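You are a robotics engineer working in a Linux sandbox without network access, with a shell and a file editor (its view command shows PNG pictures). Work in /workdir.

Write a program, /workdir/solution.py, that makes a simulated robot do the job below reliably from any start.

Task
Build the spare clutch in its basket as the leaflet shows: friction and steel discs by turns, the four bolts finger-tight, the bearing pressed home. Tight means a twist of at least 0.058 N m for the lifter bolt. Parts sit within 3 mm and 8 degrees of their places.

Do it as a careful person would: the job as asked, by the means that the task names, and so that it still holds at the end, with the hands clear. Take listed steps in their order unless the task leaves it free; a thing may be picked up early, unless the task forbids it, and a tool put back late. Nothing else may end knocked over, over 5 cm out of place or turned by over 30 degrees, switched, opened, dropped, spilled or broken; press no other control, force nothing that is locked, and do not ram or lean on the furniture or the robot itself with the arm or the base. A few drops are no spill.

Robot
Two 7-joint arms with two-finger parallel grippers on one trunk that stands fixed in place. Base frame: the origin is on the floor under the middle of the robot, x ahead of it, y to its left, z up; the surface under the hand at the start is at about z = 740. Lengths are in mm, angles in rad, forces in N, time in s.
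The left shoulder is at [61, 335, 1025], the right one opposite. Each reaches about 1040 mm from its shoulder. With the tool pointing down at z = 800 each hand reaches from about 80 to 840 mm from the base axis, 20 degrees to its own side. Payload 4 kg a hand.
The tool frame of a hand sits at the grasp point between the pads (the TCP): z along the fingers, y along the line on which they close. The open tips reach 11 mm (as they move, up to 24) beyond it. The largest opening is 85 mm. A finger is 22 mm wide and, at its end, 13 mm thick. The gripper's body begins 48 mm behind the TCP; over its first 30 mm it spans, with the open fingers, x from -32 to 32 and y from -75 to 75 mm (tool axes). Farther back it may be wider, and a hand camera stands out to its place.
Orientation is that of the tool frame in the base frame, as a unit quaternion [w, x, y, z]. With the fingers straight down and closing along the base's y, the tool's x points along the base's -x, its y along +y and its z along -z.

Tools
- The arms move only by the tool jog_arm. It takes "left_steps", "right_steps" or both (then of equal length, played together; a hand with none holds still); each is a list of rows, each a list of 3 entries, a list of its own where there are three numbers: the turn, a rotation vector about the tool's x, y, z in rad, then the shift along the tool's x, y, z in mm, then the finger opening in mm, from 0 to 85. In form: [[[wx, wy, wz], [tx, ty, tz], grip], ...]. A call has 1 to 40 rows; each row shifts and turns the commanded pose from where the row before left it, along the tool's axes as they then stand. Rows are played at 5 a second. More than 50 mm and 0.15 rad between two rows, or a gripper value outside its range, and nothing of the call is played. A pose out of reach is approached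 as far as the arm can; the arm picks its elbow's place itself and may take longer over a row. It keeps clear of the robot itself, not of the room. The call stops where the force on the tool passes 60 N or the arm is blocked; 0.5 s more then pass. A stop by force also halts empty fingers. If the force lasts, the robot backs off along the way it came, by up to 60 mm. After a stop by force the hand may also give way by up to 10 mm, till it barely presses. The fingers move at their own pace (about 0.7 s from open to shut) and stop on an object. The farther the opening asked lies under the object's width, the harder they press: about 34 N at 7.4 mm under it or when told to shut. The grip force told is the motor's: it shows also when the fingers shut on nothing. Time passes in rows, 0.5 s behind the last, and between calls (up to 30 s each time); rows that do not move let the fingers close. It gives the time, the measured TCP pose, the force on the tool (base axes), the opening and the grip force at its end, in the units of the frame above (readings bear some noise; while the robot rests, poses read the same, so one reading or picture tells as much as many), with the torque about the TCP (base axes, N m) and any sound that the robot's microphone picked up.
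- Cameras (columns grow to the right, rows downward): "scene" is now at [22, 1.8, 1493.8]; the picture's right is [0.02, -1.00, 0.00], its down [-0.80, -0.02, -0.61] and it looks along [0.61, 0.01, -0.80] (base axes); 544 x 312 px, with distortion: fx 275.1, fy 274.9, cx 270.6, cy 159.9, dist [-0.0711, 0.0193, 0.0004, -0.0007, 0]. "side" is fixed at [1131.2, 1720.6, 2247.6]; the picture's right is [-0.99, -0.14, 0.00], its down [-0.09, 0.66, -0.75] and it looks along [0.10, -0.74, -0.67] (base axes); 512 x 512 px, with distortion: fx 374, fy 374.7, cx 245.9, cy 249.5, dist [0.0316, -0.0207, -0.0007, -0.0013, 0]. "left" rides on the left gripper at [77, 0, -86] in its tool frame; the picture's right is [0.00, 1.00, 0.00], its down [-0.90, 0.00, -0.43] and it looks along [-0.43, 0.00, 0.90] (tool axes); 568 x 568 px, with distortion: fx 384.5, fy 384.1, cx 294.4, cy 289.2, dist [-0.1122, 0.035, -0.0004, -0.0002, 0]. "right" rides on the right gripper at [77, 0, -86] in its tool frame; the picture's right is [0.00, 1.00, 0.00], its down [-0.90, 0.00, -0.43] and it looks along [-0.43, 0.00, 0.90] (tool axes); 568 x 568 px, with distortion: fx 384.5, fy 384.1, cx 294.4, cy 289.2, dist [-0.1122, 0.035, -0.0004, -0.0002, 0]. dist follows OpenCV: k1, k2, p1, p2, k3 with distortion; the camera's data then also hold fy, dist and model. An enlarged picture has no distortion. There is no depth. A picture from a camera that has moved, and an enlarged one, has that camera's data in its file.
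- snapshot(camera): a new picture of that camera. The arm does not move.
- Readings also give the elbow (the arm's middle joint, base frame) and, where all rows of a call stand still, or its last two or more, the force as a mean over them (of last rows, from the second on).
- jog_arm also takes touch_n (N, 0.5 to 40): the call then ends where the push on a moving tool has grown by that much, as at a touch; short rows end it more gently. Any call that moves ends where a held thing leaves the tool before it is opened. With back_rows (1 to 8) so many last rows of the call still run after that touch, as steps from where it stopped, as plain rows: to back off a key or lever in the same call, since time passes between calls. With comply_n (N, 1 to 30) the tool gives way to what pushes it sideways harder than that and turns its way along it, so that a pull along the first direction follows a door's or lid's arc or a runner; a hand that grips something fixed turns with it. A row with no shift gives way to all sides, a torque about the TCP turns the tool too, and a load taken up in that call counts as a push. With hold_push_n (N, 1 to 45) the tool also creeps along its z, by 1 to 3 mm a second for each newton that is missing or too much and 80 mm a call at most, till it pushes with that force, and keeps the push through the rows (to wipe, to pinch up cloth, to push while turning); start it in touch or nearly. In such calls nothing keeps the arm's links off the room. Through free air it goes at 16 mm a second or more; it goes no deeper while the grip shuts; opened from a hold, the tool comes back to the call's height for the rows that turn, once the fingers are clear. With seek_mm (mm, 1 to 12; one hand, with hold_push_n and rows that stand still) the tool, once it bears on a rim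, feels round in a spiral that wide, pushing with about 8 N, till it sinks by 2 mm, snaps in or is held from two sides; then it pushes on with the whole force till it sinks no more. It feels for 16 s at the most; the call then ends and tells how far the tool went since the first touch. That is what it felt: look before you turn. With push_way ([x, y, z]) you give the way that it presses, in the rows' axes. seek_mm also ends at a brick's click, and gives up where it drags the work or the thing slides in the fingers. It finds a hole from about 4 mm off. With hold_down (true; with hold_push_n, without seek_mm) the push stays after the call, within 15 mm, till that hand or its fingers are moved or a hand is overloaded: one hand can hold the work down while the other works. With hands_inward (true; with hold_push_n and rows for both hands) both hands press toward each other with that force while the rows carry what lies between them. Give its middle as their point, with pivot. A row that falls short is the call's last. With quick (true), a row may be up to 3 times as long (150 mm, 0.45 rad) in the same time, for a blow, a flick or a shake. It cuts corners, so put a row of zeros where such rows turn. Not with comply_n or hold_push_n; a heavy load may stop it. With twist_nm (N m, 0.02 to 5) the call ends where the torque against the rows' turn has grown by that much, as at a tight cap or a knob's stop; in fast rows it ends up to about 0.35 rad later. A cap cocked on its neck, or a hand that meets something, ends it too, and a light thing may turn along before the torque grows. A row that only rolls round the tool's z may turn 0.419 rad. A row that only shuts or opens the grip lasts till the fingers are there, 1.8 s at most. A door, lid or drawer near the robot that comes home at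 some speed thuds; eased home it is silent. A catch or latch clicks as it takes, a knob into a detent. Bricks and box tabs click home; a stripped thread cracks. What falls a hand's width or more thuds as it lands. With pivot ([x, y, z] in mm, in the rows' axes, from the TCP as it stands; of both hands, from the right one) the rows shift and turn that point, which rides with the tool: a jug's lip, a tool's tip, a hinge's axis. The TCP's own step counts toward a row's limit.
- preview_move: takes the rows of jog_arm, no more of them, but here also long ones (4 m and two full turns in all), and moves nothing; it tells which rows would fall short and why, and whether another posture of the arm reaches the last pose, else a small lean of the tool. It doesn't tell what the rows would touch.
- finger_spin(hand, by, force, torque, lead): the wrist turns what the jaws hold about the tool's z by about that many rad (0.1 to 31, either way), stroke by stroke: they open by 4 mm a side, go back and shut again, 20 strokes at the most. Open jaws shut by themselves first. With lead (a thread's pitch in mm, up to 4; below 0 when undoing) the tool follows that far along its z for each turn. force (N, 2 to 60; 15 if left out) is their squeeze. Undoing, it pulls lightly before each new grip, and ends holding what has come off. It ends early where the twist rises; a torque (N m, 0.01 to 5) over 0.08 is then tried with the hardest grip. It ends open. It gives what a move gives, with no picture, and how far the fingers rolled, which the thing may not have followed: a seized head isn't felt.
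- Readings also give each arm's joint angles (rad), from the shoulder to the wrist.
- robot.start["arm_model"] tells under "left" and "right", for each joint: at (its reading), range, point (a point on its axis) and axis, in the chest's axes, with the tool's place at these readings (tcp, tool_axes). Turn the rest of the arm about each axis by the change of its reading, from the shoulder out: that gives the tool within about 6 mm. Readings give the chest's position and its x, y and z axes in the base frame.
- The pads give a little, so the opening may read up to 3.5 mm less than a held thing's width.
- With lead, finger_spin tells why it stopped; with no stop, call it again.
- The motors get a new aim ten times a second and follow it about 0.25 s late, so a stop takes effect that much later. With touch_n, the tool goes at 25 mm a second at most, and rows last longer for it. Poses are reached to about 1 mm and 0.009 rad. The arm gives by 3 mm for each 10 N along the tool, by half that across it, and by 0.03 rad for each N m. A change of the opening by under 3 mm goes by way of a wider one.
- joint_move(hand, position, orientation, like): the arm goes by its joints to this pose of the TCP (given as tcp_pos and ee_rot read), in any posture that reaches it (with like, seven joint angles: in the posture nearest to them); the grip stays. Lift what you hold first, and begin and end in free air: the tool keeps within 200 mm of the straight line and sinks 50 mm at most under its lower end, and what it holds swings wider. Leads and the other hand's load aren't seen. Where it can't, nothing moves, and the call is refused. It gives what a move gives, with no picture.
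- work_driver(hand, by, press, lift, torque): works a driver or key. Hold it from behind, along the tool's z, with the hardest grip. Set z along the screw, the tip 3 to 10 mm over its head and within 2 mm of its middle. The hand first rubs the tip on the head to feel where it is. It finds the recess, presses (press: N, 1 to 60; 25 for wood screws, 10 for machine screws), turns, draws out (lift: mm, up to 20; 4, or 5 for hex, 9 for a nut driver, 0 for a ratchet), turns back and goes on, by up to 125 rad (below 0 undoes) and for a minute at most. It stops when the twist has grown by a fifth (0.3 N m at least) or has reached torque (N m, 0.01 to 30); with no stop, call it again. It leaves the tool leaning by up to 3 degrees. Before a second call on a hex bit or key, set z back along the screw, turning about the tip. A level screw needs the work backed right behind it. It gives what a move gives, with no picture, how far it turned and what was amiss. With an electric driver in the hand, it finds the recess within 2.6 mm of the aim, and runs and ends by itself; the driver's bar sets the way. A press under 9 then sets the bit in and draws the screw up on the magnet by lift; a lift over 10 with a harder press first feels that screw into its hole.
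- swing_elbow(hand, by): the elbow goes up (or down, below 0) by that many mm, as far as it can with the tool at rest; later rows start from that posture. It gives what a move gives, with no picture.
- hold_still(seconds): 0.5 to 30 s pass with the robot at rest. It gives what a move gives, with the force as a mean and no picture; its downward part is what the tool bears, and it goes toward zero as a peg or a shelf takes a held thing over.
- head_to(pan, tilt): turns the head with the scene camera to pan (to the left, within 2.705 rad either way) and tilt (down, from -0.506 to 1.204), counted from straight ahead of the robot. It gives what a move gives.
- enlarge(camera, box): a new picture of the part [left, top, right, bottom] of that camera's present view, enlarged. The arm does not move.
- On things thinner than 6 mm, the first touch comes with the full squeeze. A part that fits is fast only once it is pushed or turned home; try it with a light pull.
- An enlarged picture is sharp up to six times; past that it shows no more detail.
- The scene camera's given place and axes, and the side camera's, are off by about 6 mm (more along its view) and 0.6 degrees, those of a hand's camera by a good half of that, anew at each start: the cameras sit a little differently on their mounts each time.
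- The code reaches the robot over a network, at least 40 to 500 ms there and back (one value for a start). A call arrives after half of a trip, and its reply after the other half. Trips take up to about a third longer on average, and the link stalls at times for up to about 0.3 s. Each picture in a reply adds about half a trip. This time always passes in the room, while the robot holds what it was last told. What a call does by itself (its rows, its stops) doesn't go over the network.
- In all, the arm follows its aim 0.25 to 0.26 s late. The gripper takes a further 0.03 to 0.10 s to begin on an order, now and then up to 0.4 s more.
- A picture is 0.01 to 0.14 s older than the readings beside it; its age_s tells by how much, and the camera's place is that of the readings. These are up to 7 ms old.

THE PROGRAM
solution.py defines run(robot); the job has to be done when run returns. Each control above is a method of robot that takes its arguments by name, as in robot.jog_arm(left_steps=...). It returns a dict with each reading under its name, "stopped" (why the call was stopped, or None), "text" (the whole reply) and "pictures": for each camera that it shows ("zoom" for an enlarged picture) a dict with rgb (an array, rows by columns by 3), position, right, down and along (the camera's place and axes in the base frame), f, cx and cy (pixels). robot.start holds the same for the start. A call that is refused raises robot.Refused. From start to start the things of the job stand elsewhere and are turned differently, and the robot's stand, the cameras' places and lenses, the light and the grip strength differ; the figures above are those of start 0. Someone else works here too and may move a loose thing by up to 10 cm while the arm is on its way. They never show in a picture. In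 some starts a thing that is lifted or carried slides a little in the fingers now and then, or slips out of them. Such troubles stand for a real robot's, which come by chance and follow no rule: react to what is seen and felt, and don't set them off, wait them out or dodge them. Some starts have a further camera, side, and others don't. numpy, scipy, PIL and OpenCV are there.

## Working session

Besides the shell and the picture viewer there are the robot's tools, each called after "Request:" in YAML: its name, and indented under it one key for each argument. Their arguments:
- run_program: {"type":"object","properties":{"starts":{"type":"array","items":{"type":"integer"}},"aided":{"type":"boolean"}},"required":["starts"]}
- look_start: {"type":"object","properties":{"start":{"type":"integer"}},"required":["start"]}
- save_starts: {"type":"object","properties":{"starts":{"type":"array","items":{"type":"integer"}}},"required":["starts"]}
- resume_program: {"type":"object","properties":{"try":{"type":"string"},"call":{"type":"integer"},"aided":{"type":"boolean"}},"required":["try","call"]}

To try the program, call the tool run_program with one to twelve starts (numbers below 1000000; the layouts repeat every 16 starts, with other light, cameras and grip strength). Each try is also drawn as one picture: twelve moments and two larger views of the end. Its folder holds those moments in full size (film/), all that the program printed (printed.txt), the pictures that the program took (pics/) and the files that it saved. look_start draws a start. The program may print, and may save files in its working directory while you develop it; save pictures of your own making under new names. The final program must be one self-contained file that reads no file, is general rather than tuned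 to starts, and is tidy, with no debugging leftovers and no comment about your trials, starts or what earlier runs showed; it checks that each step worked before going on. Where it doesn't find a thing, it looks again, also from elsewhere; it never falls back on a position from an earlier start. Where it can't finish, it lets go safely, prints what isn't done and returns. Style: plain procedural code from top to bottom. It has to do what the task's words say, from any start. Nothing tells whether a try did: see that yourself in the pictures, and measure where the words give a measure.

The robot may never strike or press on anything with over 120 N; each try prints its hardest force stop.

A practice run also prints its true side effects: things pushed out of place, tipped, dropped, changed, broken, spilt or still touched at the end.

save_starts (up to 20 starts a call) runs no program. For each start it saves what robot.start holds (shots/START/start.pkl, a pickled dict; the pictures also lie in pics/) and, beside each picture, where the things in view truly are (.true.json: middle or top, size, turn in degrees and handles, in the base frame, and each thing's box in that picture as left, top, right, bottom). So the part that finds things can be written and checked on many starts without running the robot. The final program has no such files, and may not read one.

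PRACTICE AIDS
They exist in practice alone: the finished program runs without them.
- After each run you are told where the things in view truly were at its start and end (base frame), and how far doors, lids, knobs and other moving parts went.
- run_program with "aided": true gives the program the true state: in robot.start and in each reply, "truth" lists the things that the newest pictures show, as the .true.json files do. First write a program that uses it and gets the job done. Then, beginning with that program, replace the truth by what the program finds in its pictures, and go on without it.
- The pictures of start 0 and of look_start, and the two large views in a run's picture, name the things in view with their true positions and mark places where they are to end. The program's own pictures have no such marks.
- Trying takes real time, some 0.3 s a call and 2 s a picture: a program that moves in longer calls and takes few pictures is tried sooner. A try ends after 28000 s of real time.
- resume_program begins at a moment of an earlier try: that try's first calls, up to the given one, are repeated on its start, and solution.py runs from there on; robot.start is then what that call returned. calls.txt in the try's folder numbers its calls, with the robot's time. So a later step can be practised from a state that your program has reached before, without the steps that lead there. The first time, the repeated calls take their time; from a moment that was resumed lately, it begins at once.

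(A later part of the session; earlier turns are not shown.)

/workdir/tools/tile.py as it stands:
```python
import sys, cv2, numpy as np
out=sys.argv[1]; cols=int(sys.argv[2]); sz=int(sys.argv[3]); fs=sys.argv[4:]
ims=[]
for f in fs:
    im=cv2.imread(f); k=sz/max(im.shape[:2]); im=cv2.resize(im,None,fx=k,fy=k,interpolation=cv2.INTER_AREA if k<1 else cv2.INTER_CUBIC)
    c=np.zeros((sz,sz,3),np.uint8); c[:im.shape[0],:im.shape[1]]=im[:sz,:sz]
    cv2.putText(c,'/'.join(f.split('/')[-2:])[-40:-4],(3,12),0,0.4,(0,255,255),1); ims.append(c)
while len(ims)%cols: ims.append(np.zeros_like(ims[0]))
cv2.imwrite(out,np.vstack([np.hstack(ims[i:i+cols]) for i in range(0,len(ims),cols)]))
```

```bash
cd /workdir; R=$(ls -d runs/*|tail -1); echo $R; grep -E "truth|row|  jm|fine|TEXT|spin|stopped| 3[0-9]\.[0-9] t" $R/log.txt | sed -e 's/| F.*| w/w/' -e "s/'name': //" -e "s/'centre'://" -e "s/'foot_top_z'://" | grep -v "^[0-9]* \(go\|jm\|land\) .* t [0-9.]* *$" ; tail -2 $R/calls.txt; python3 tools/tile.py out/a.png 4 400 $R/{sp_held,sp_in,l_held,l_in,b_held,b_above,b_in,b_done}.png
```

```text
runs/012_start0
5   jm r p 492.9 -268.3 785.7 | e 0.9 -0.3 -0.2 w 33.7 0.0 t 211.9  
11   jm r p 554.8 38.4 867.7 | e 0.7 -0.7 -0.2 w 17.9 28.6 t 223.8  
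  truth {'clutch spring',  [554.0, 39.0, 803.0], 'yaw': -56.0, 'tilt': 0,  [787.0, 819.0]}
  truth {'clutch spring',  [554.0, 39.0, 803.0], 'yaw': -56.0, 'tilt': 0,  [787.0, 819.0]}
20   jm r p 682.5 -255.6 786.5 | e 0.5 0.4 0.6 w 33.3 0.1 t 238.6  
25 go r p 555.4 1.3 833.5 | e 0.0 0.0 0.0 w 18.3 31.7 t 250.9 row 10: the force on the tool changed by as much as was asked 
  truth {'clutch spring',  [555.0, 1.0, 803.0], 'yaw': 117.0, 'tilt': 0,  [787.0, 819.0]}
  truth {'clutch spring',  [555.0, 1.0, 803.0], 'yaw': 117.0, 'tilt': 0,  [787.0, 819.0]}
33   jm r p 434.3 -307.2 785.7 | e 0.3 -0.2 -0.2 w 34.5 0.0 t 262.2  
38   jm r p 516.2 39.7 867.6 | e 0.3 -0.9 -0.3 w 18.2 31.5 t 273.1  
  truth {'clutch spring',  [516.0, 40.0, 803.0], 'yaw': 55.0, 'tilt': 1,  [787.0, 819.0]}
  truth {'clutch spring',  [516.0, 40.0, 803.0], 'yaw': 55.0, 'tilt': 0,  [787.0, 819.0]}
47   jm r p 706.6 -407.4 786.2 | e -0.4 -0.4 0.3 w 34.4 0.1 t 288.9  
52   jm r p 515.5 1.1 868.1 | e -0.4 0.2 0.2 w 17.5 31.5 t 299.7  
53 go r p 516.3 1.0 832.7 | e 0.0 0.0 0.0 w 17.5 30.6 t 302.9 row 10: the force on the tool changed by as much as was asked 
  truth {'clutch spring',  [517.0, 1.0, 803.0], 'yaw': 108.0, 'tilt': 1,  [787.0, 819.0]}
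  truth {'clutch spring',  [517.0, 1.0, 803.0], 'yaw': 108.0, 'tilt': 0,  [787.0, 819.0]}
62   jm r p 785.6 -277.7 761.9 | e -0.4 0.3 -0.5 w 66.1 0.0 t 317.6  
  truth {'lifter plate',  [765.0, -278.0, 847.0], 'yaw': -130.0, 'tilt': 0,  [843.0, 852.0]}
69   jm r p 535.5 19.8 847.0 | e 0.5 -0.2 -0.4 w 51.3 33.5 t 332.0  
70   fine r p 534.4 19.7 848.0 | e -0.2 -0.4 0.4 w 51.3 33.3 t 333.2  
  truth {'lifter plate',  [534.0, 20.0, 830.0], 'yaw': -180.0, 'tilt': 0,  [826.0, 835.0]}
72 go r p 535.6 19.5 836.3 | e 0.0 0.0 0.0 w 51.3 33.3 t 335.9 row 5: the force on the tool changed by as much as was asked 
  truth {'lifter plate',  [536.0, 19.0, 819.0], 'yaw': -180.0, 'tilt': 0,  [814.0, 823.0]}
  truth {'lifter plate',  [536.0, 19.0, 819.0], 'yaw': -180.0, 'tilt': 0,  [814.0, 823.0]}
81   jm r p 582.2 -275.2 777.4 | e 0.2 -0.2 -0.1 w 26.4 0.1 t 348.1  
  truth {'lifter bolt',  [582.0, -276.0, 853.0], 'yaw': 124.0, 'tilt': 0,  [842.0, 863.0]}
88   jm r p 553.7 39.1 865.1 | e -0.4 0.0 -0.4 w 10.0 33.3 t 360.3  
  truth {'lifter bolt',  [554.0, 39.0, 839.0], 'yaw': 124.0, 'tilt': 0,  [828.0, 849.0]}
91 go r p 554.1 39.0 853.8 | e 0.0 0.0 0.0 w 10.0 34.2 t 364.1 row 8: the force on the tool changed by as much as was asked 
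  truth {'lifter bolt',  [554.0, 39.0, 827.0], 'yaw': 124.0, 'tilt': 0,  [816.0, 838.0]}
   TEXT ['hardest press of base, trunk or arm so far: 60 N', 'stops so far: 2', "stopped in row 8 (right hand): the force on the tool changed by as much as was asked; the commanded pose now lies on the row's line, as far along as the tool got"]
94 spin r p 553.7 39.8 851.4 | e 0.0 0.0 0.0 w 15.9 0.1 t 425.2  
   TEXT ['hardest press of base, trunk or arm so far: 60 N', 'stops so far: 2', 'fingers rolled: 15.184', 'strokes: 6']
  truth {'lifter bolt',  [554.0, 40.0, 825.0], 'yaw': -25.0, 'tilt': 0,  [814.0, 835.0]}
['stopped', 'text', 'time_s', 'left_tcp_pos', 'left_ee_rot', 'left_force', 'left_mean force', 'left_moment', 'left_grip_width', 'left_grasp_force', 'left_joint angles', 'left_elbow', 'right_tcp_pos', 'right_ee_rot', 'right_force', 'right_mean force', 'right_moment', 'right_grip_width', 'right_grasp_force', 'right_joint angles', 'right_elbow', 'chest position', 'chest axes', 'head pan, tilt', 'hardest press of base, trunk or arm so far', 'stops so far', 'fingers rolled', 'strokes', 'truth', 'pictures']
96 spin r p 552.9 40.0 849.0 | e 0.0 0.0 0.0 w 15.9 0.1 t 494.6  
   TEXT ['hardest press of base, trunk or arm so far: 60 N', 'stops so far: 2', 'fingers rolled: 15.708', 'strokes: 6']
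  truth {'lifter bolt',  [553.0, 40.0, 822.0], 'yaw': 154.0, 'tilt': 0,  [811.0, 833.0]}
['stopped', 'text', 'time_s', 'left_tcp_pos', 'left_ee_rot', 'left_force', 'left_mean force', 'left_moment', 'left_grip_width', 'left_grasp_force', 'left_joint angles', 'left_elbow', 'right_tcp_pos', 'right_ee_rot', 'right_force', 'right_mean force', 'right_moment', 'right_grip_width', 'right_grasp_force', 'right_joint angles', 'right_elbow', 'chest position', 'chest axes', 'head pan, tilt', 'hardest press of base, trunk or arm so far', 'stops so far', 'fingers rolled', 'strokes', 'truth', 'pictures']
220 496.6 s jog_arm
221 497.0 s enlarge
```

View /workdir/out/a.png

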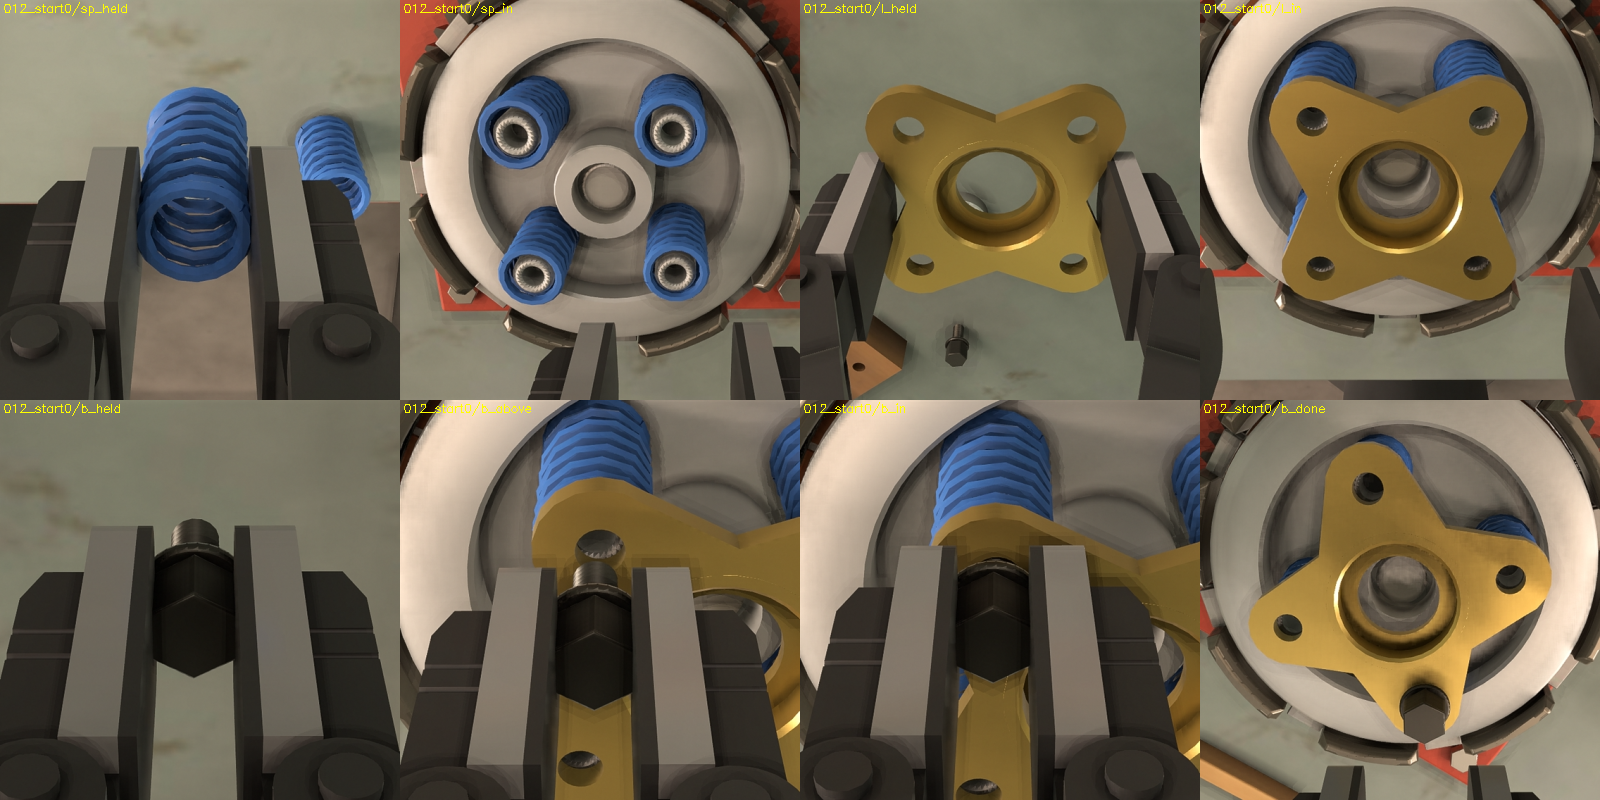

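```bash
cd /workdir && ls . tools runs out | head -120 && cat tools/base.py
```

```text
.:
out
pics
runs
shots
solution.py
start0
tools

out:
a.png
b.png
c.png
d.png
lz0.png
lz1.png
lz2.png
lz3.png
lz4.png
m.png

runs:
002_start1
003_start0
004_start0
005_start0
006_start0
007_start0
008_start0
008_start1
009_start0
010_start0
011_start0
012_start0

tools:
base.py
geo.py
kin.py
mont.py
tile.py
import numpy as np, cv2, pickle, time
from scipy.spatial.transform import Rotation as Rot
np.set_printoptions(precision=2,suppress=True,linewidth=170)
S = {}
CAM=np.array([77,0,-86.])
def quat2R(q): return Rot.from_quat([q[1],q[2],q[3],q[0]]).as_matrix()
def R2quat(R):
    q=Rot.from_matrix(R).as_quat(); return [float(q[3]),float(q[0]),float(q[1]),float(q[2])]
def down(yaw,tilt=0.):
    return Rot.from_euler('z',yaw).as_matrix() @ np.diag([-1.,1.,-1.]) @ Rot.from_euler('y',tilt).as_matrix()
def pose(h):
    r=S['r']; return np.array(r[h+'_tcp_pos']), quat2R(r[h+'_ee_rot'])
def init(robot,model=None):
    S['r']=robot.start; S['robot']=robot
    S['model']=robot.start.get('arm_model') or pickle.load(open('/workdir/shots/0/start.pkl','rb'))['arm_model']
    S['cmd']={h:pose(h) for h in ('left','right')}
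    S['g']={h:min(85,robot.start[h+'_grip_width']) for h in ('left','right')}
LOG=open('log.txt','w') if __name__!='base' else None
def log(*a):
    print(*a,file=LOG,flush=True)
def rep(h,tag=''):
    r=S['r']; p,R=pose(h); pc,Rc=S['cmd'][h]
    f=lambda v,n=1:' '.join('%.*f'%(n,x) for x in v)
    log(S['robot']._n,tag,h[0],'p',f(p),'| e',f(p-pc),'| F',f(r[h+'_force']),'| M',f(r[h+'_moment'],2),'| w',r[h+'_grip_width'],r[h+'_grasp_force'],'t',r['time_s'],(r['stopped'] or '')[:90].replace('stopped in ','').replace(' (left hand)','').replace(' (right hand)','').split(';')[0],r.get('sound') or '')
def rows_to(p0,R0,p1,R1,g,step=45,astep=0.14):
    rv=Rot.from_matrix(R0.T@R1).as_rotvec()
    n=max(1,int(np.ceil(max(np.linalg.norm(p1-p0)/step,np.linalg.norm(rv)/astep))))
    rows=[];R=R0
    for i in range(n):
        rows.append([[float(x) for x in rv/n],[float(x) for x in R.T@(p1-p0)/n],float(g)])
        R=R@Rot.from_rotvec(rv/n).as_matrix()
    return rows
def go(h,p=None,R=None,g=None,step=45,tag='go',still=0,**kw):
    p0,R0=S['cmd'][h]
    p=p0 if p is None else np.array(p,float); R=R0 if R is None else R; g=S['g'][h] if g is None else g
    rows=rows_to(p0,R0,p,R,g,step)+[[[0,0,0],[0,0,0],float(g)]]*still
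    r=S['r']=S['robot'].jog_arm(**{h+'_steps':rows},**kw)
    S['g'][h]=g
    S['cmd'][h]=pose(h) if r['stopped'] else (p,R)
    rep(h,tag)
    return r
def fk(h,q):
    m=S['model'][h]; chest=np.array([0,0,1024.8])
    R=np.eye(3);t=np.zeros(3);pts=[];axs=[]
    for a,p,at,qi in zip(m['axis'],m['point'],m['at'],q):
        a=np.array(a);a=a/np.linalg.norm(a);p=np.array(p)
        pts.append(R@p+t+chest);axs.append(R@a)
        Q=Rot.from_rotvec(a*(qi-at)).as_matrix()
        t=R@(p-Q@p)+t;R=R@Q
    return R@np.array(m['tcp'])+t+chest,R@np.array(m['tool_axes']).T,np.array(pts),np.array(axs)
def ik(h,p,R,q0,elbow_y):
    from scipy.optimize import least_squares
    rg=np.array(S['model'][h]['range'])+[0.06,-0.06]
    def f(q):
        pp,RR,pts,_=fk(h,q)
        return np.r_[pp-p,Rot.from_matrix(RR@R.T).as_rotvec()*300,0.01*(pts[3,1]-elbow_y),0.2*q[2]]
    best=None
    for q7 in (q0[6],-2,0,2):
        q=np.clip(np.r_[q0[:6],q7],rg[:,0]+1e-3,rg[:,1]-1e-3)
        s=least_squares(f,q,bounds=rg.T)
        if best is None or s.cost<best.cost-0.05: best=s
    return best.x,np.linalg.norm(best.fun[:6])
def jm(h,p,R,tag='jm'):
    p=np.array(p,float)
    sg=1 if h=='left' else -1
    q,e=ik(h,p,R,np.array(S['r'][h+'_joint angles']),sg*335+0.3*(p[1]-sg*335))
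    r=S['r']=S['robot'].joint_move(hand=h,position=[float(x) for x in p],orientation=R2quat(R),like=[float(x) for x in q])
    S['cmd'][h]=pose(h) if r['stopped'] else (p,R)
    rep(h,tag); return r
def save(name,pic):
    cv2.imwrite(name+'.png',pic['rgb'][:,:,::-1]); pickle.dump(pic,open(name+'.pkl','wb'))
def proj(pic,P):
    P=np.atleast_2d(np.asarray(P,float))-pic['position']
    x=P@pic['right'];y=P@pic['down'];z=P@pic['along']
    x,y=x/z,y/z
    d=pic.get('dist')
    if d is not None:
        r2=x*x+y*y; k=1+d[0]*r2+d[1]*r2*r2+d[4]*r2**3
        x,y=x*k+2*d[2]*x*y+d[3]*(r2+2*x*x), y*k+d[2]*(r2+2*y*y)+2*d[3]*x*y
    return np.stack([pic['f']*x+pic['cx'],pic.get('fy',pic['f'])*y+pic['cy']],-1)
def vcam(h):
    p,R=pose(h)
    return dict(position=p+R@CAM,right=R[:,1],down=R@[-.903,0,-.43],along=R@[-.43,0,.903],f=384.5,cx=294.4,cy=289.2,dist=[-0.1122,0.035,0,0,0])
def zoom(h,P,rad,name):
    pic=vcam(h)
    c=proj(pic,P)[0]; d=(np.array(P)-pic['position'])@pic['along']; s=rad*pic['f']/d
    b=[int(max(0,c[0]-s)),int(max(0,c[1]-s)),int(min(568,c[0]+s)),int(min(568,c[1]+s))]
    r=S['robot'].enlarge(camera=h,box=b); z=r['pictures']['zoom']; z['tool']=pose(h); z['truth']=r.get('truth'); save(name,z)
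    return z
def snap(h,name):
    r=S['robot'].snapshot(camera=h); z=r['pictures'][h]
    if h in S['cmd']: z['tool']=pose(h)
    z['truth']=r.get('truth'); save(name,z); return z
def lookpose(P,d,yaw,tilt):
    R=down(yaw,tilt); return np.array(P)-R@np.array([-0.43,0,0.903])*d-R@CAM,R
def truth(name,near=None):
    r=S['robot'].snapshot(camera='scene')
    T=r['truth']; T=T['things'] if isinstance(T,dict) else T
    for t in T:
        if name in t['name'] and (near is None or np.hypot(*(np.array(t['centre'])[:2]-near[:2]))<90): log('  truth',t['name'],t['centre'],t['yaw'],t['tilt'],t['foot_top_z'])
def tip(w): return 24-57+np.sqrt(57**2-(w/2-6)**2)
def fine(h,p,R=None,n=4,tol=0.25):
    p=np.array(p,float); R=S['cmd'][h][1] if R is None else R
    for i in range(n):
        pm,Rm=pose(h); e=p-pm
        if np.linalg.norm(e[:2])<tol and abs(e[2])<2*tol: break
        go(h,S['cmd'][h][0]+e,tag='fine',still=1)
def rel(h,d,**kw): return go(h,S['cmd'][h][0]+np.array(d,float),**kw)

def extra():
    known=('time_s','left_','right_','chest','head pan','left joints','right joints')
    log('   TEXT',[l for l in S['r']['text'].split('\n') if not l.startswith(known)])
def land(h,p,R=None,g=None,tol=0.45,n=5,step=25):
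    p=np.array(p,float)
    go(h,p,R,g,step=step,tag='land')
    R=S['cmd'][h][1]
    for i in range(n):
        e=p-pose(h)[0]
        if np.linalg.norm(e[:2])<tol and abs(e[2])<0.8: break
        if i==0:
            S['r']=S['robot'].joint_move(hand=h,position=p.tolist(),orientation=R2quat(R),like=S['r'][h+'_joint angles']); rep(h,'  jm')
        else: go(h,S['cmd'][h][0]+0.7*e,tag='  fine')
def roll(h,yaw_from,yaw_to,p=None,g=None):
    n=int(np.ceil(abs(yaw_to-yaw_from)/150))or 1
    p0=S['cmd'][h][0]; p=p0 if p is None else np.array(p,float)
    for i in range(1,n+1): go(h,p0+(p-p0)*i/n,down(np.radians(yaw_from+(yaw_to-yaw_from)*i/n)),g)
```

```bash
cd /workdir && sed -n '/^def run/,$p' solution.py; cat tools/geo.py tools/tile.py; ls runs/012_start0 runs/005_start0 runs/004_start0
```

```text
def run(robot):
    init(robot); h='right'; a=19.09
    for i,(P,off) in enumerate([([492,-268],[0,0]),([682,-256],[1,0]),([434,-307],[0,1.5]),([707,-407],[0,0])]):
        P=np.array([*P,0.]); z=772-10+tip(18); R=down(D(180))
        jm(h,P+[0,0,880],R)
        go(h,P+[0,0,z+12],g=34); land(h,P+[0,0,z],n=1); go(h,g=8); go(h,P+[0,0,880],step=25)
        if i==0: zoom(h,pose(h)[0]+[0,0,-28],30,'sp_held')
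        Q=B+[a*(1,1,-1,-1)[i],a*(1,-1,1,-1)[i],0]+[*off,0]
        jm(h,Q+[0,0,880],R); land(h,Q+[0,0,z+82],n=1)
        go(h,Q+[0,0,z+44],step=4,touch_n=5); last('spring',Q)
        go(h,g=24); go(h,Q+[0,0,880]); last('spring',Q)
    zoom(h,B+[0,0,810],50,'sp_in')
    P=np.array([786,-278,0.]); z=742+tip(52)
    R=down(D(230))
    jm(h,P+[-20,0,860],R); go(h,P+[0,0,z+12],g=66); land(h,P+[0,0,z],n=1); go(h,g=0); go(h,P+[-20,0,865],step=25); last('lifter plate',P)
    zoom(h,pose(h)[0]+[0,0,-20],45,'l_held')
    jm(h,B+[0,0,865],down(D(180))); land(h,B+[0,0,z+85],n=2); last('lifter plate',B)
    rel(h,[0,0,-15],step=3,touch_n=5); last('lifter plate',B)
    go(h,g=62); rel(h,[0,0,50]); last('lifter plate',B)
    zoom(h,B+[0,0,820],45,'l_in')
    P=np.array([582,-275,0.]); z=753.5+tip(10); R=down(D(185))
    jm(h,P+[0,0,880],R); go(h,P+[0,0,z+14],g=26); land(h,P+[0,0,z],n=2); go(h,g=0); go(h,P+[0,0,880],step=25); last('bolt',P)
    zoom(h,pose(h)[0]+[0,0,-27],22,'b_held')
    Q=B+[a,a,0]
    jm(h,Q+[0,0,880],R); land(h,Q+[0,0,z+88],n=3); last('bolt',Q)
    zoom(h,pose(h)[0]+[0,0,-35],25,'b_above')
    rel(h,[0,0,-15],step=2,touch_n=4); last('bolt',Q); extra()
    zoom(h,pose(h)[0]+[0,0,-30],25,'b_in')
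    for i in range(2):
        S['r']=robot.finger_spin(hand=h,by=31,lead=1.0,torque=0.08); S['cmd'][h]=pose(h); rep(h,'spin'); extra(); last('bolt',Q)
        log([k for k in S['r']])
    rel(h,[0,0,40],g=20); zoom(h,B+[0,0,820],45,'b_done')
import numpy as np, cv2, pickle, sys
sys.path.insert(0,'/workdir/tools')
from base import *
def L(f): return pickle.load(open(f,'rb'))
def ray(pic,uv):
    uv=np.atleast_2d(np.asarray(uv,float))
    K=np.array([[pic['f'],0,pic['cx']],[0,pic.get('fy',pic['f']),pic['cy']],[0,0,1]])
    d=pic.get('dist'); 
    n=cv2.undistortPoints(uv.reshape(-1,1,2),K,np.array(d) if d is not None else None).reshape(-1,2)
    v=n[:,:1]*pic['right']+n[:,1:]*pic['down']+pic['along']
    return v/np.linalg.norm(v,axis=1,keepdims=True)
def onz(pic,uv,z):
    v=ray(pic,uv); return pic['position']+v*((z-pic['position'][2])/v[:,2])[:,None]
def tri(obs):
    A=np.zeros((3,3));b=np.zeros(3)
    for pic,uv in obs:
        v=ray(pic,uv)[0];M=np.eye(3)-np.outer(v,v);A+=M;b+=M@pic['position']
    return np.linalg.solve(A,b)
import sys, cv2, numpy as np
out=sys.argv[1]; cols=int(sys.argv[2]); sz=int(sys.argv[3]); fs=sys.argv[4:]
ims=[]
for f in fs:
    im=cv2.imread(f); k=sz/max(im.shape[:2]); im=cv2.resize(im,None,fx=k,fy=k,interpolation=cv2.INTER_AREA if k<1 else cv2.INTER_CUBIC)
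    c=np.zeros((sz,sz,3),np.uint8); c[:im.shape[0],:im.shape[1]]=im[:sz,:sz]
    cv2.putText(c,'/'.join(f.split('/')[-2:])[-40:-4],(3,12),0,0.4,(0,255,255),1); ims.append(c)
while len(ims)%cols: ims.append(np.zeros_like(ims[0]))
cv2.imwrite(out,np.vstack([np.hstack(ims[i:i+cols]) for i in range(0,len(ims),cols)]))
runs/004_start0:
basket_obl.pkl
basket_obl.png
basket_obl_full.pkl
basket_obl_full.png
basket_top.pkl
basket_top.png
basket_top_full.pkl
basket_top_full.png
bear_obl.pkl
bear_obl.png
bear_obl_full.pkl
bear_obl_full.png
bear_top.pkl
bear_top.png
bear_top_full.pkl
bear_top_full.png
bolt_obl.pkl
bolt_obl.png
bolt_top.pkl
bolt_top.png
calls.txt
centre_obl.pkl
centre_obl.png
centre_obl_full.pkl
centre_obl_full.png
centre_top.pkl
centre_top.png
centre_top_full.pkl
centre_top_full.png
film
film.png
fric_top.pkl
fric_top.png
fric_top_full.pkl
fric_top_full.png
leaf_z0.pkl
leaf_z0.png
leaf_z1.pkl
leaf_z1.png
leaf_z2.pkl
leaf_z2.png
leaf_z3.pkl
leaf_z3.png
leaf_z4.pkl
leaf_z4.png
lifter_obl.pkl
lifter_obl.png
lifter_obl_full.pkl
lifter_obl_full.png
lifter_top.pkl
lifter_top.png
lifter_top_full.pkl
lifter_top_full.png
pics
post_obl.pkl
post_obl.png
post_obl_full.pkl
post_obl_full.png
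post_top.pkl
post_top.png
post_top_full.pkl
post_top_full.png
printed.txt
solution.py
spring_obl.pkl
spring_obl.png
spring_top.pkl
spring_top.png
steel_obl.pkl
steel_obl.png
steel_obl_full.pkl
steel_obl_full.png
steel_top.pkl
steel_top.png
steel_top_full.pkl
steel_top_full.png

runs/005_start0:
calL0.pkl
calL0.png
calL1.pkl
calL1.png
calL2.pkl
calL2.png
calL3.pkl
calL3.png
calL4.pkl
calL4.png
calL5.pkl
calL5.png
calls.txt
film
film.png
fing0.pkl
fing0.png
fing20.pkl
fing20.png
fing62.pkl
fing62.png
fing85.pkl
fing85.png
fing_side.pkl
fing_side.png
hand_a.pkl
hand_a.png
hand_b.pkl
hand_b.png
hand_c.pkl
hand_c.png
own0.pkl
own0.png
own20.pkl
own20.png
own62.pkl
own62.png
own85.pkl
own85.png
pics
printed.txt
solution.py

runs/012_start0:
b_above.pkl
b_above.png
b_done.pkl
b_done.png
b_held.pkl
b_held.png
b_in.pkl
b_in.png
calls.txt
film
film.png
l_held.pkl
l_held.png
l_in.pkl
l_in.png
log.txt
pics
printed.txt
solution.py
sp_held.pkl
sp_held.png
sp_in.pkl
sp_in.png
```

```bash
cd /workdir && python tools/tile.py out/a.png 4 400 runs/004_start0/{basket_top,basket_obl,post_top,centre_top,fric_top,steel_top,lifter_top,spring_top,bolt_top,bear_top,bear_obl,bolt_obl}.png; python tools/tile.py out/b.png 2 600 start0/pics/000_{scene,left,right,side}.png; cat runs/012_start0/log.txt | tail -50
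```

```text
48 go r p 706.7 -407.7 785.8 | e -0.3 -0.7 -0.1 | F -0.1 -0.4 0.1 | M 0.00 -0.04 0.02 | w 17.5 32.1 t 290.2  
49 go r p 706.0 -408.3 879.2 | e -1.0 -1.3 -0.8 | F 0.0 0.9 0.6 | M -0.01 -0.01 -0.01 | w 17.5 31.6 t 291.8  
50 jm r p 516.0 0.9 880.0 | e 0.1 -0.0 0.0 | F 0.2 -0.1 -0.3 | M 0.00 0.00 0.00 | w 17.5 31.9 t 297.5  
51 land r p 516.7 0.2 866.7 | e 0.8 -0.7 -1.2 | F 0.5 -0.7 0.2 | M -0.01 -0.04 0.00 | w 17.5 31.2 t 298.6  
52   jm r p 515.5 1.1 868.1 | e -0.4 0.2 0.2 | F 0.1 -0.2 -0.6 | M 0.01 -0.01 0.02 | w 17.5 31.5 t 299.7  
53 go r p 516.3 1.0 832.7 | e 0.0 0.0 0.0 | F -0.8 -0.2 -0.1 | M 0.00 0.01 0.02 | w 17.5 30.6 t 302.9 row 10: the force on the tool changed by as much as was asked 
  truth {'name': 'clutch spring', 'centre': [517.0, 1.0, 803.0], 'yaw': 108.0, 'tilt': 1, 'foot_top_z': [787.0, 819.0]}
55 go r p 516.3 1.0 832.7 | e 0.0 0.0 0.0 | F -0.2 -1.3 -0.2 | M -0.01 0.02 0.00 | w 24.3 0.0 t 304.6  
56 go r p 515.8 0.8 880.8 | e -0.1 -0.1 0.8 | F -0.3 -0.6 -0.2 | M 0.02 0.01 0.00 | w 24.3 0.0 t 305.9  
  truth {'name': 'clutch spring', 'centre': [517.0, 1.0, 803.0], 'yaw': 108.0, 'tilt': 0, 'foot_top_z': [787.0, 819.0]}
59 jm r p 766.1 -278.1 859.7 | e 0.1 -0.1 -0.3 | F -1.1 0.8 0.5 | M 0.02 0.01 0.00 | w 24.3 0.1 t 314.1  
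60 go r p 784.0 -279.2 773.9 | e -2.0 -1.2 -0.5 | F -1.1 0.5 -0.1 | M -0.01 0.04 -0.01 | w 66.1 0.1 t 315.5  
61 land r p 785.1 -279.0 761.5 | e -0.9 -1.0 -0.9 | F 0.6 0.4 1.0 | M 0.02 0.05 0.02 | w 66.1 0.1 t 316.5  
62   jm r p 785.6 -277.7 761.9 | e -0.4 0.3 -0.5 | F 0.1 -0.2 0.3 | M 0.00 0.00 0.01 | w 66.1 0.0 t 317.6  
63 go r p 785.6 -277.9 762.0 | e -0.4 0.1 -0.4 | F -0.7 0.3 1.2 | M -0.01 -0.02 -0.02 | w 51.3 33.5 t 319.6  
64 go r p 764.8 -278.1 864.9 | e -1.2 -0.1 -0.1 | F -0.3 -0.5 -1.0 | M 0.02 0.03 0.06 | w 51.3 33.3 t 321.4  
  truth {'name': 'lifter plate', 'centre': [765.0, -278.0, 847.0], 'yaw': -130.0, 'tilt': 0, 'foot_top_z': [843.0, 852.0]}
67 jm r p 535.4 19.1 865.1 | e 0.4 -0.9 0.1 | F 0.7 -0.3 -1.1 | M 0.00 -0.01 -0.01 | w 51.3 33.6 t 329.8  
68 land r p 534.0 20.4 847.9 | e -1.0 0.4 0.5 | F -0.2 1.2 0.5 | M 0.03 -0.04 0.01 | w 51.3 32.8 t 330.9  
69   jm r p 535.5 19.8 847.0 | e 0.5 -0.2 -0.4 | F 0.4 -0.2 0.1 | M -0.01 0.04 0.01 | w 51.3 33.5 t 332.0  
70   fine r p 534.4 19.7 848.0 | e -0.2 -0.4 0.4 | F -0.4 0.4 -1.7 | M 0.01 0.00 0.02 | w 51.3 33.3 t 333.2  
  truth {'name': 'lifter plate', 'centre': [534.0, 20.0, 830.0], 'yaw': -180.0, 'tilt': 0, 'foot_top_z': [826.0, 835.0]}
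72 go r p 535.6 19.5 836.3 | e 0.0 0.0 0.0 | F 0.2 0.1 0.4 | M -0.02 -0.01 0.00 | w 51.3 33.3 t 335.9 row 5: the force on the tool changed by as much as was asked 
  truth {'name': 'lifter plate', 'centre': [536.0, 19.0, 819.0], 'yaw': -180.0, 'tilt': 0, 'foot_top_z': [814.0, 823.0]}
74 go r p 535.6 19.5 836.3 | e 0.0 0.0 0.0 | F -0.3 0.3 0.2 | M -0.03 -0.02 -0.01 | w 62.0 0.0 t 337.6  
75 go r p 536.0 20.6 886.9 | e 0.4 1.1 0.6 | F 0.8 0.1 0.7 | M 0.02 0.02 0.01 | w 62.0 0.1 t 338.9  
  truth {'name': 'lifter plate', 'centre': [536.0, 19.0, 819.0], 'yaw': -180.0, 'tilt': 0, 'foot_top_z': [814.0, 823.0]}
78 jm r p 581.8 -275.8 880.1 | e -0.2 -0.8 0.1 | F 0.4 0.1 -0.6 | M -0.01 0.02 -0.05 | w 62.0 0.1 t 344.6  
79 go r p 581.7 -277.2 791.7 | e -0.3 -2.2 0.2 | F 0.0 0.0 0.9 | M 0.02 0.01 0.02 | w 26.4 0.1 t 346.0  
80 land r p 582.4 -276.8 777.4 | e 0.4 -1.8 -0.1 | F 0.9 -0.8 -0.2 | M 0.01 0.01 0.01 | w 26.4 0.0 t 347.0  
81   jm r p 582.2 -275.2 777.4 | e 0.2 -0.2 -0.1 | F -0.2 0.3 0.6 | M 0.00 -0.01 0.03 | w 26.4 0.1 t 348.1  
82 go r p 582.2 -275.3 777.4 | e 0.2 -0.3 -0.1 | F -0.6 0.8 -0.4 | M 0.01 -0.02 -0.02 | w 10.0 33.9 t 349.5  
83 go r p 581.7 -275.3 879.3 | e -0.3 -0.3 -0.7 | F 1.0 -0.3 -0.2 | M -0.03 0.00 -0.01 | w 10.0 33.7 t 351.4  
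  truth {'name': 'lifter bolt', 'centre': [582.0, -276.0, 853.0], 'yaw': 124.0, 'tilt': 0, 'foot_top_z': [842.0, 863.0]}
86 jm r p 553.8 39.2 880.0 | e -0.3 0.1 0.0 | F -0.1 -0.7 1.0 | M 0.03 0.03 -0.02 | w 10.0 34.0 t 358.2  
87 land r p 555.1 38.3 865.2 | e 1.0 -0.8 -0.3 | F -0.1 0.6 1.0 | M 0.00 -0.03 0.00 | w 10.0 34.0 t 359.3  
88   jm r p 553.7 39.1 865.1 | e -0.4 0.0 -0.4 | F 0.2 -0.1 -0.2 | M 0.02 -0.02 -0.04 | w 10.0 33.3 t 360.3  
  truth {'name': 'lifter bolt', 'centre': [554.0, 39.0, 839.0], 'yaw': 124.0, 'tilt': 0, 'foot_top_z': [828.0, 849.0]}
91 go r p 554.1 39.0 853.8 | e 0.0 0.0 0.0 | F 0.7 0.5 0.5 | M 0.00 0.01 -0.01 | w 10.0 34.2 t 364.1 row 8: the force on the tool changed by as much as was asked 
  truth {'name': 'lifter bolt', 'centre': [554.0, 39.0, 827.0], 'yaw': 124.0, 'tilt': 0, 'foot_top_z': [816.0, 838.0]}
   TEXT ['hardest press of base, trunk or arm so far: 60 N', 'stops so far: 2', "stopped in row 8 (right hand): the force on the tool changed by as much as was asked; the commanded pose now lies on the row's line, as far along as the tool got"]
94 spin r p 553.7 39.8 851.4 | e 0.0 0.0 0.0 | F -0.4 0.1 0.0 | M -0.03 -0.02 -0.03 | w 15.9 0.1 t 425.2  
   TEXT ['hardest press of base, trunk or arm so far: 60 N', 'stops so far: 2', 'fingers rolled: 15.184', 'strokes: 6']
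  truth {'name': 'lifter bolt', 'centre': [554.0, 40.0, 825.0], 'yaw': -25.0, 'tilt': 0, 'foot_top_z': [814.0, 835.0]}
['stopped', 'text', 'time_s', 'left_tcp_pos', 'left_ee_rot', 'left_force', 'left_mean force', 'left_moment', 'left_grip_width', 'left_grasp_force', 'left_joint angles', 'left_elbow', 'right_tcp_pos', 'right_ee_rot', 'right_force', 'right_mean force', 'right_moment', 'right_grip_width', 'right_grasp_force', 'right_joint angles', 'right_elbow', 'chest position', 'chest axes', 'head pan, tilt', 'hardest press of base, trunk or arm so far', 'stops so far', 'fingers rolled', 'strokes', 'truth', 'pictures']
96 spin r p 552.9 40.0 849.0 | e 0.0 0.0 0.0 | F -0.7 -0.9 0.0 | M -0.01 -0.01 -0.03 | w 15.9 0.1 t 494.6  
   TEXT ['hardest press of base, trunk or arm so far: 60 N', 'stops so far: 2', 'fingers rolled: 15.708', 'strokes: 6']
  truth {'name': 'lifter bolt', 'centre': [553.0, 40.0, 822.0], 'yaw': 154.0, 'tilt': 0, 'foot_top_z': [811.0, 833.0]}
['stopped', 'text', 'time_s', 'left_tcp_pos', 'left_ee_rot', 'left_force', 'left_mean force', 'left_moment', 'left_grip_width', 'left_grasp_force', 'left_joint angles', 'left_elbow', 'right_tcp_pos', 'right_ee_rot', 'right_force', 'right_mean force', 'right_moment', 'right_grip_width', 'right_grasp_force', 'right_joint angles', 'right_elbow', 'chest position', 'chest axes', 'head pan, tilt', 'hardest press of base, trunk or arm so far', 'stops so far', 'fingers rolled', 'strokes', 'truth', 'pictures']
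98 go r p 554.0 39.8 889.7 | e 1.1 -0.2 0.7 | F -0.1 0.2 -0.5 | M 0.01 0.02 0.00 | w 19.7 0.1 t 496.6  
```

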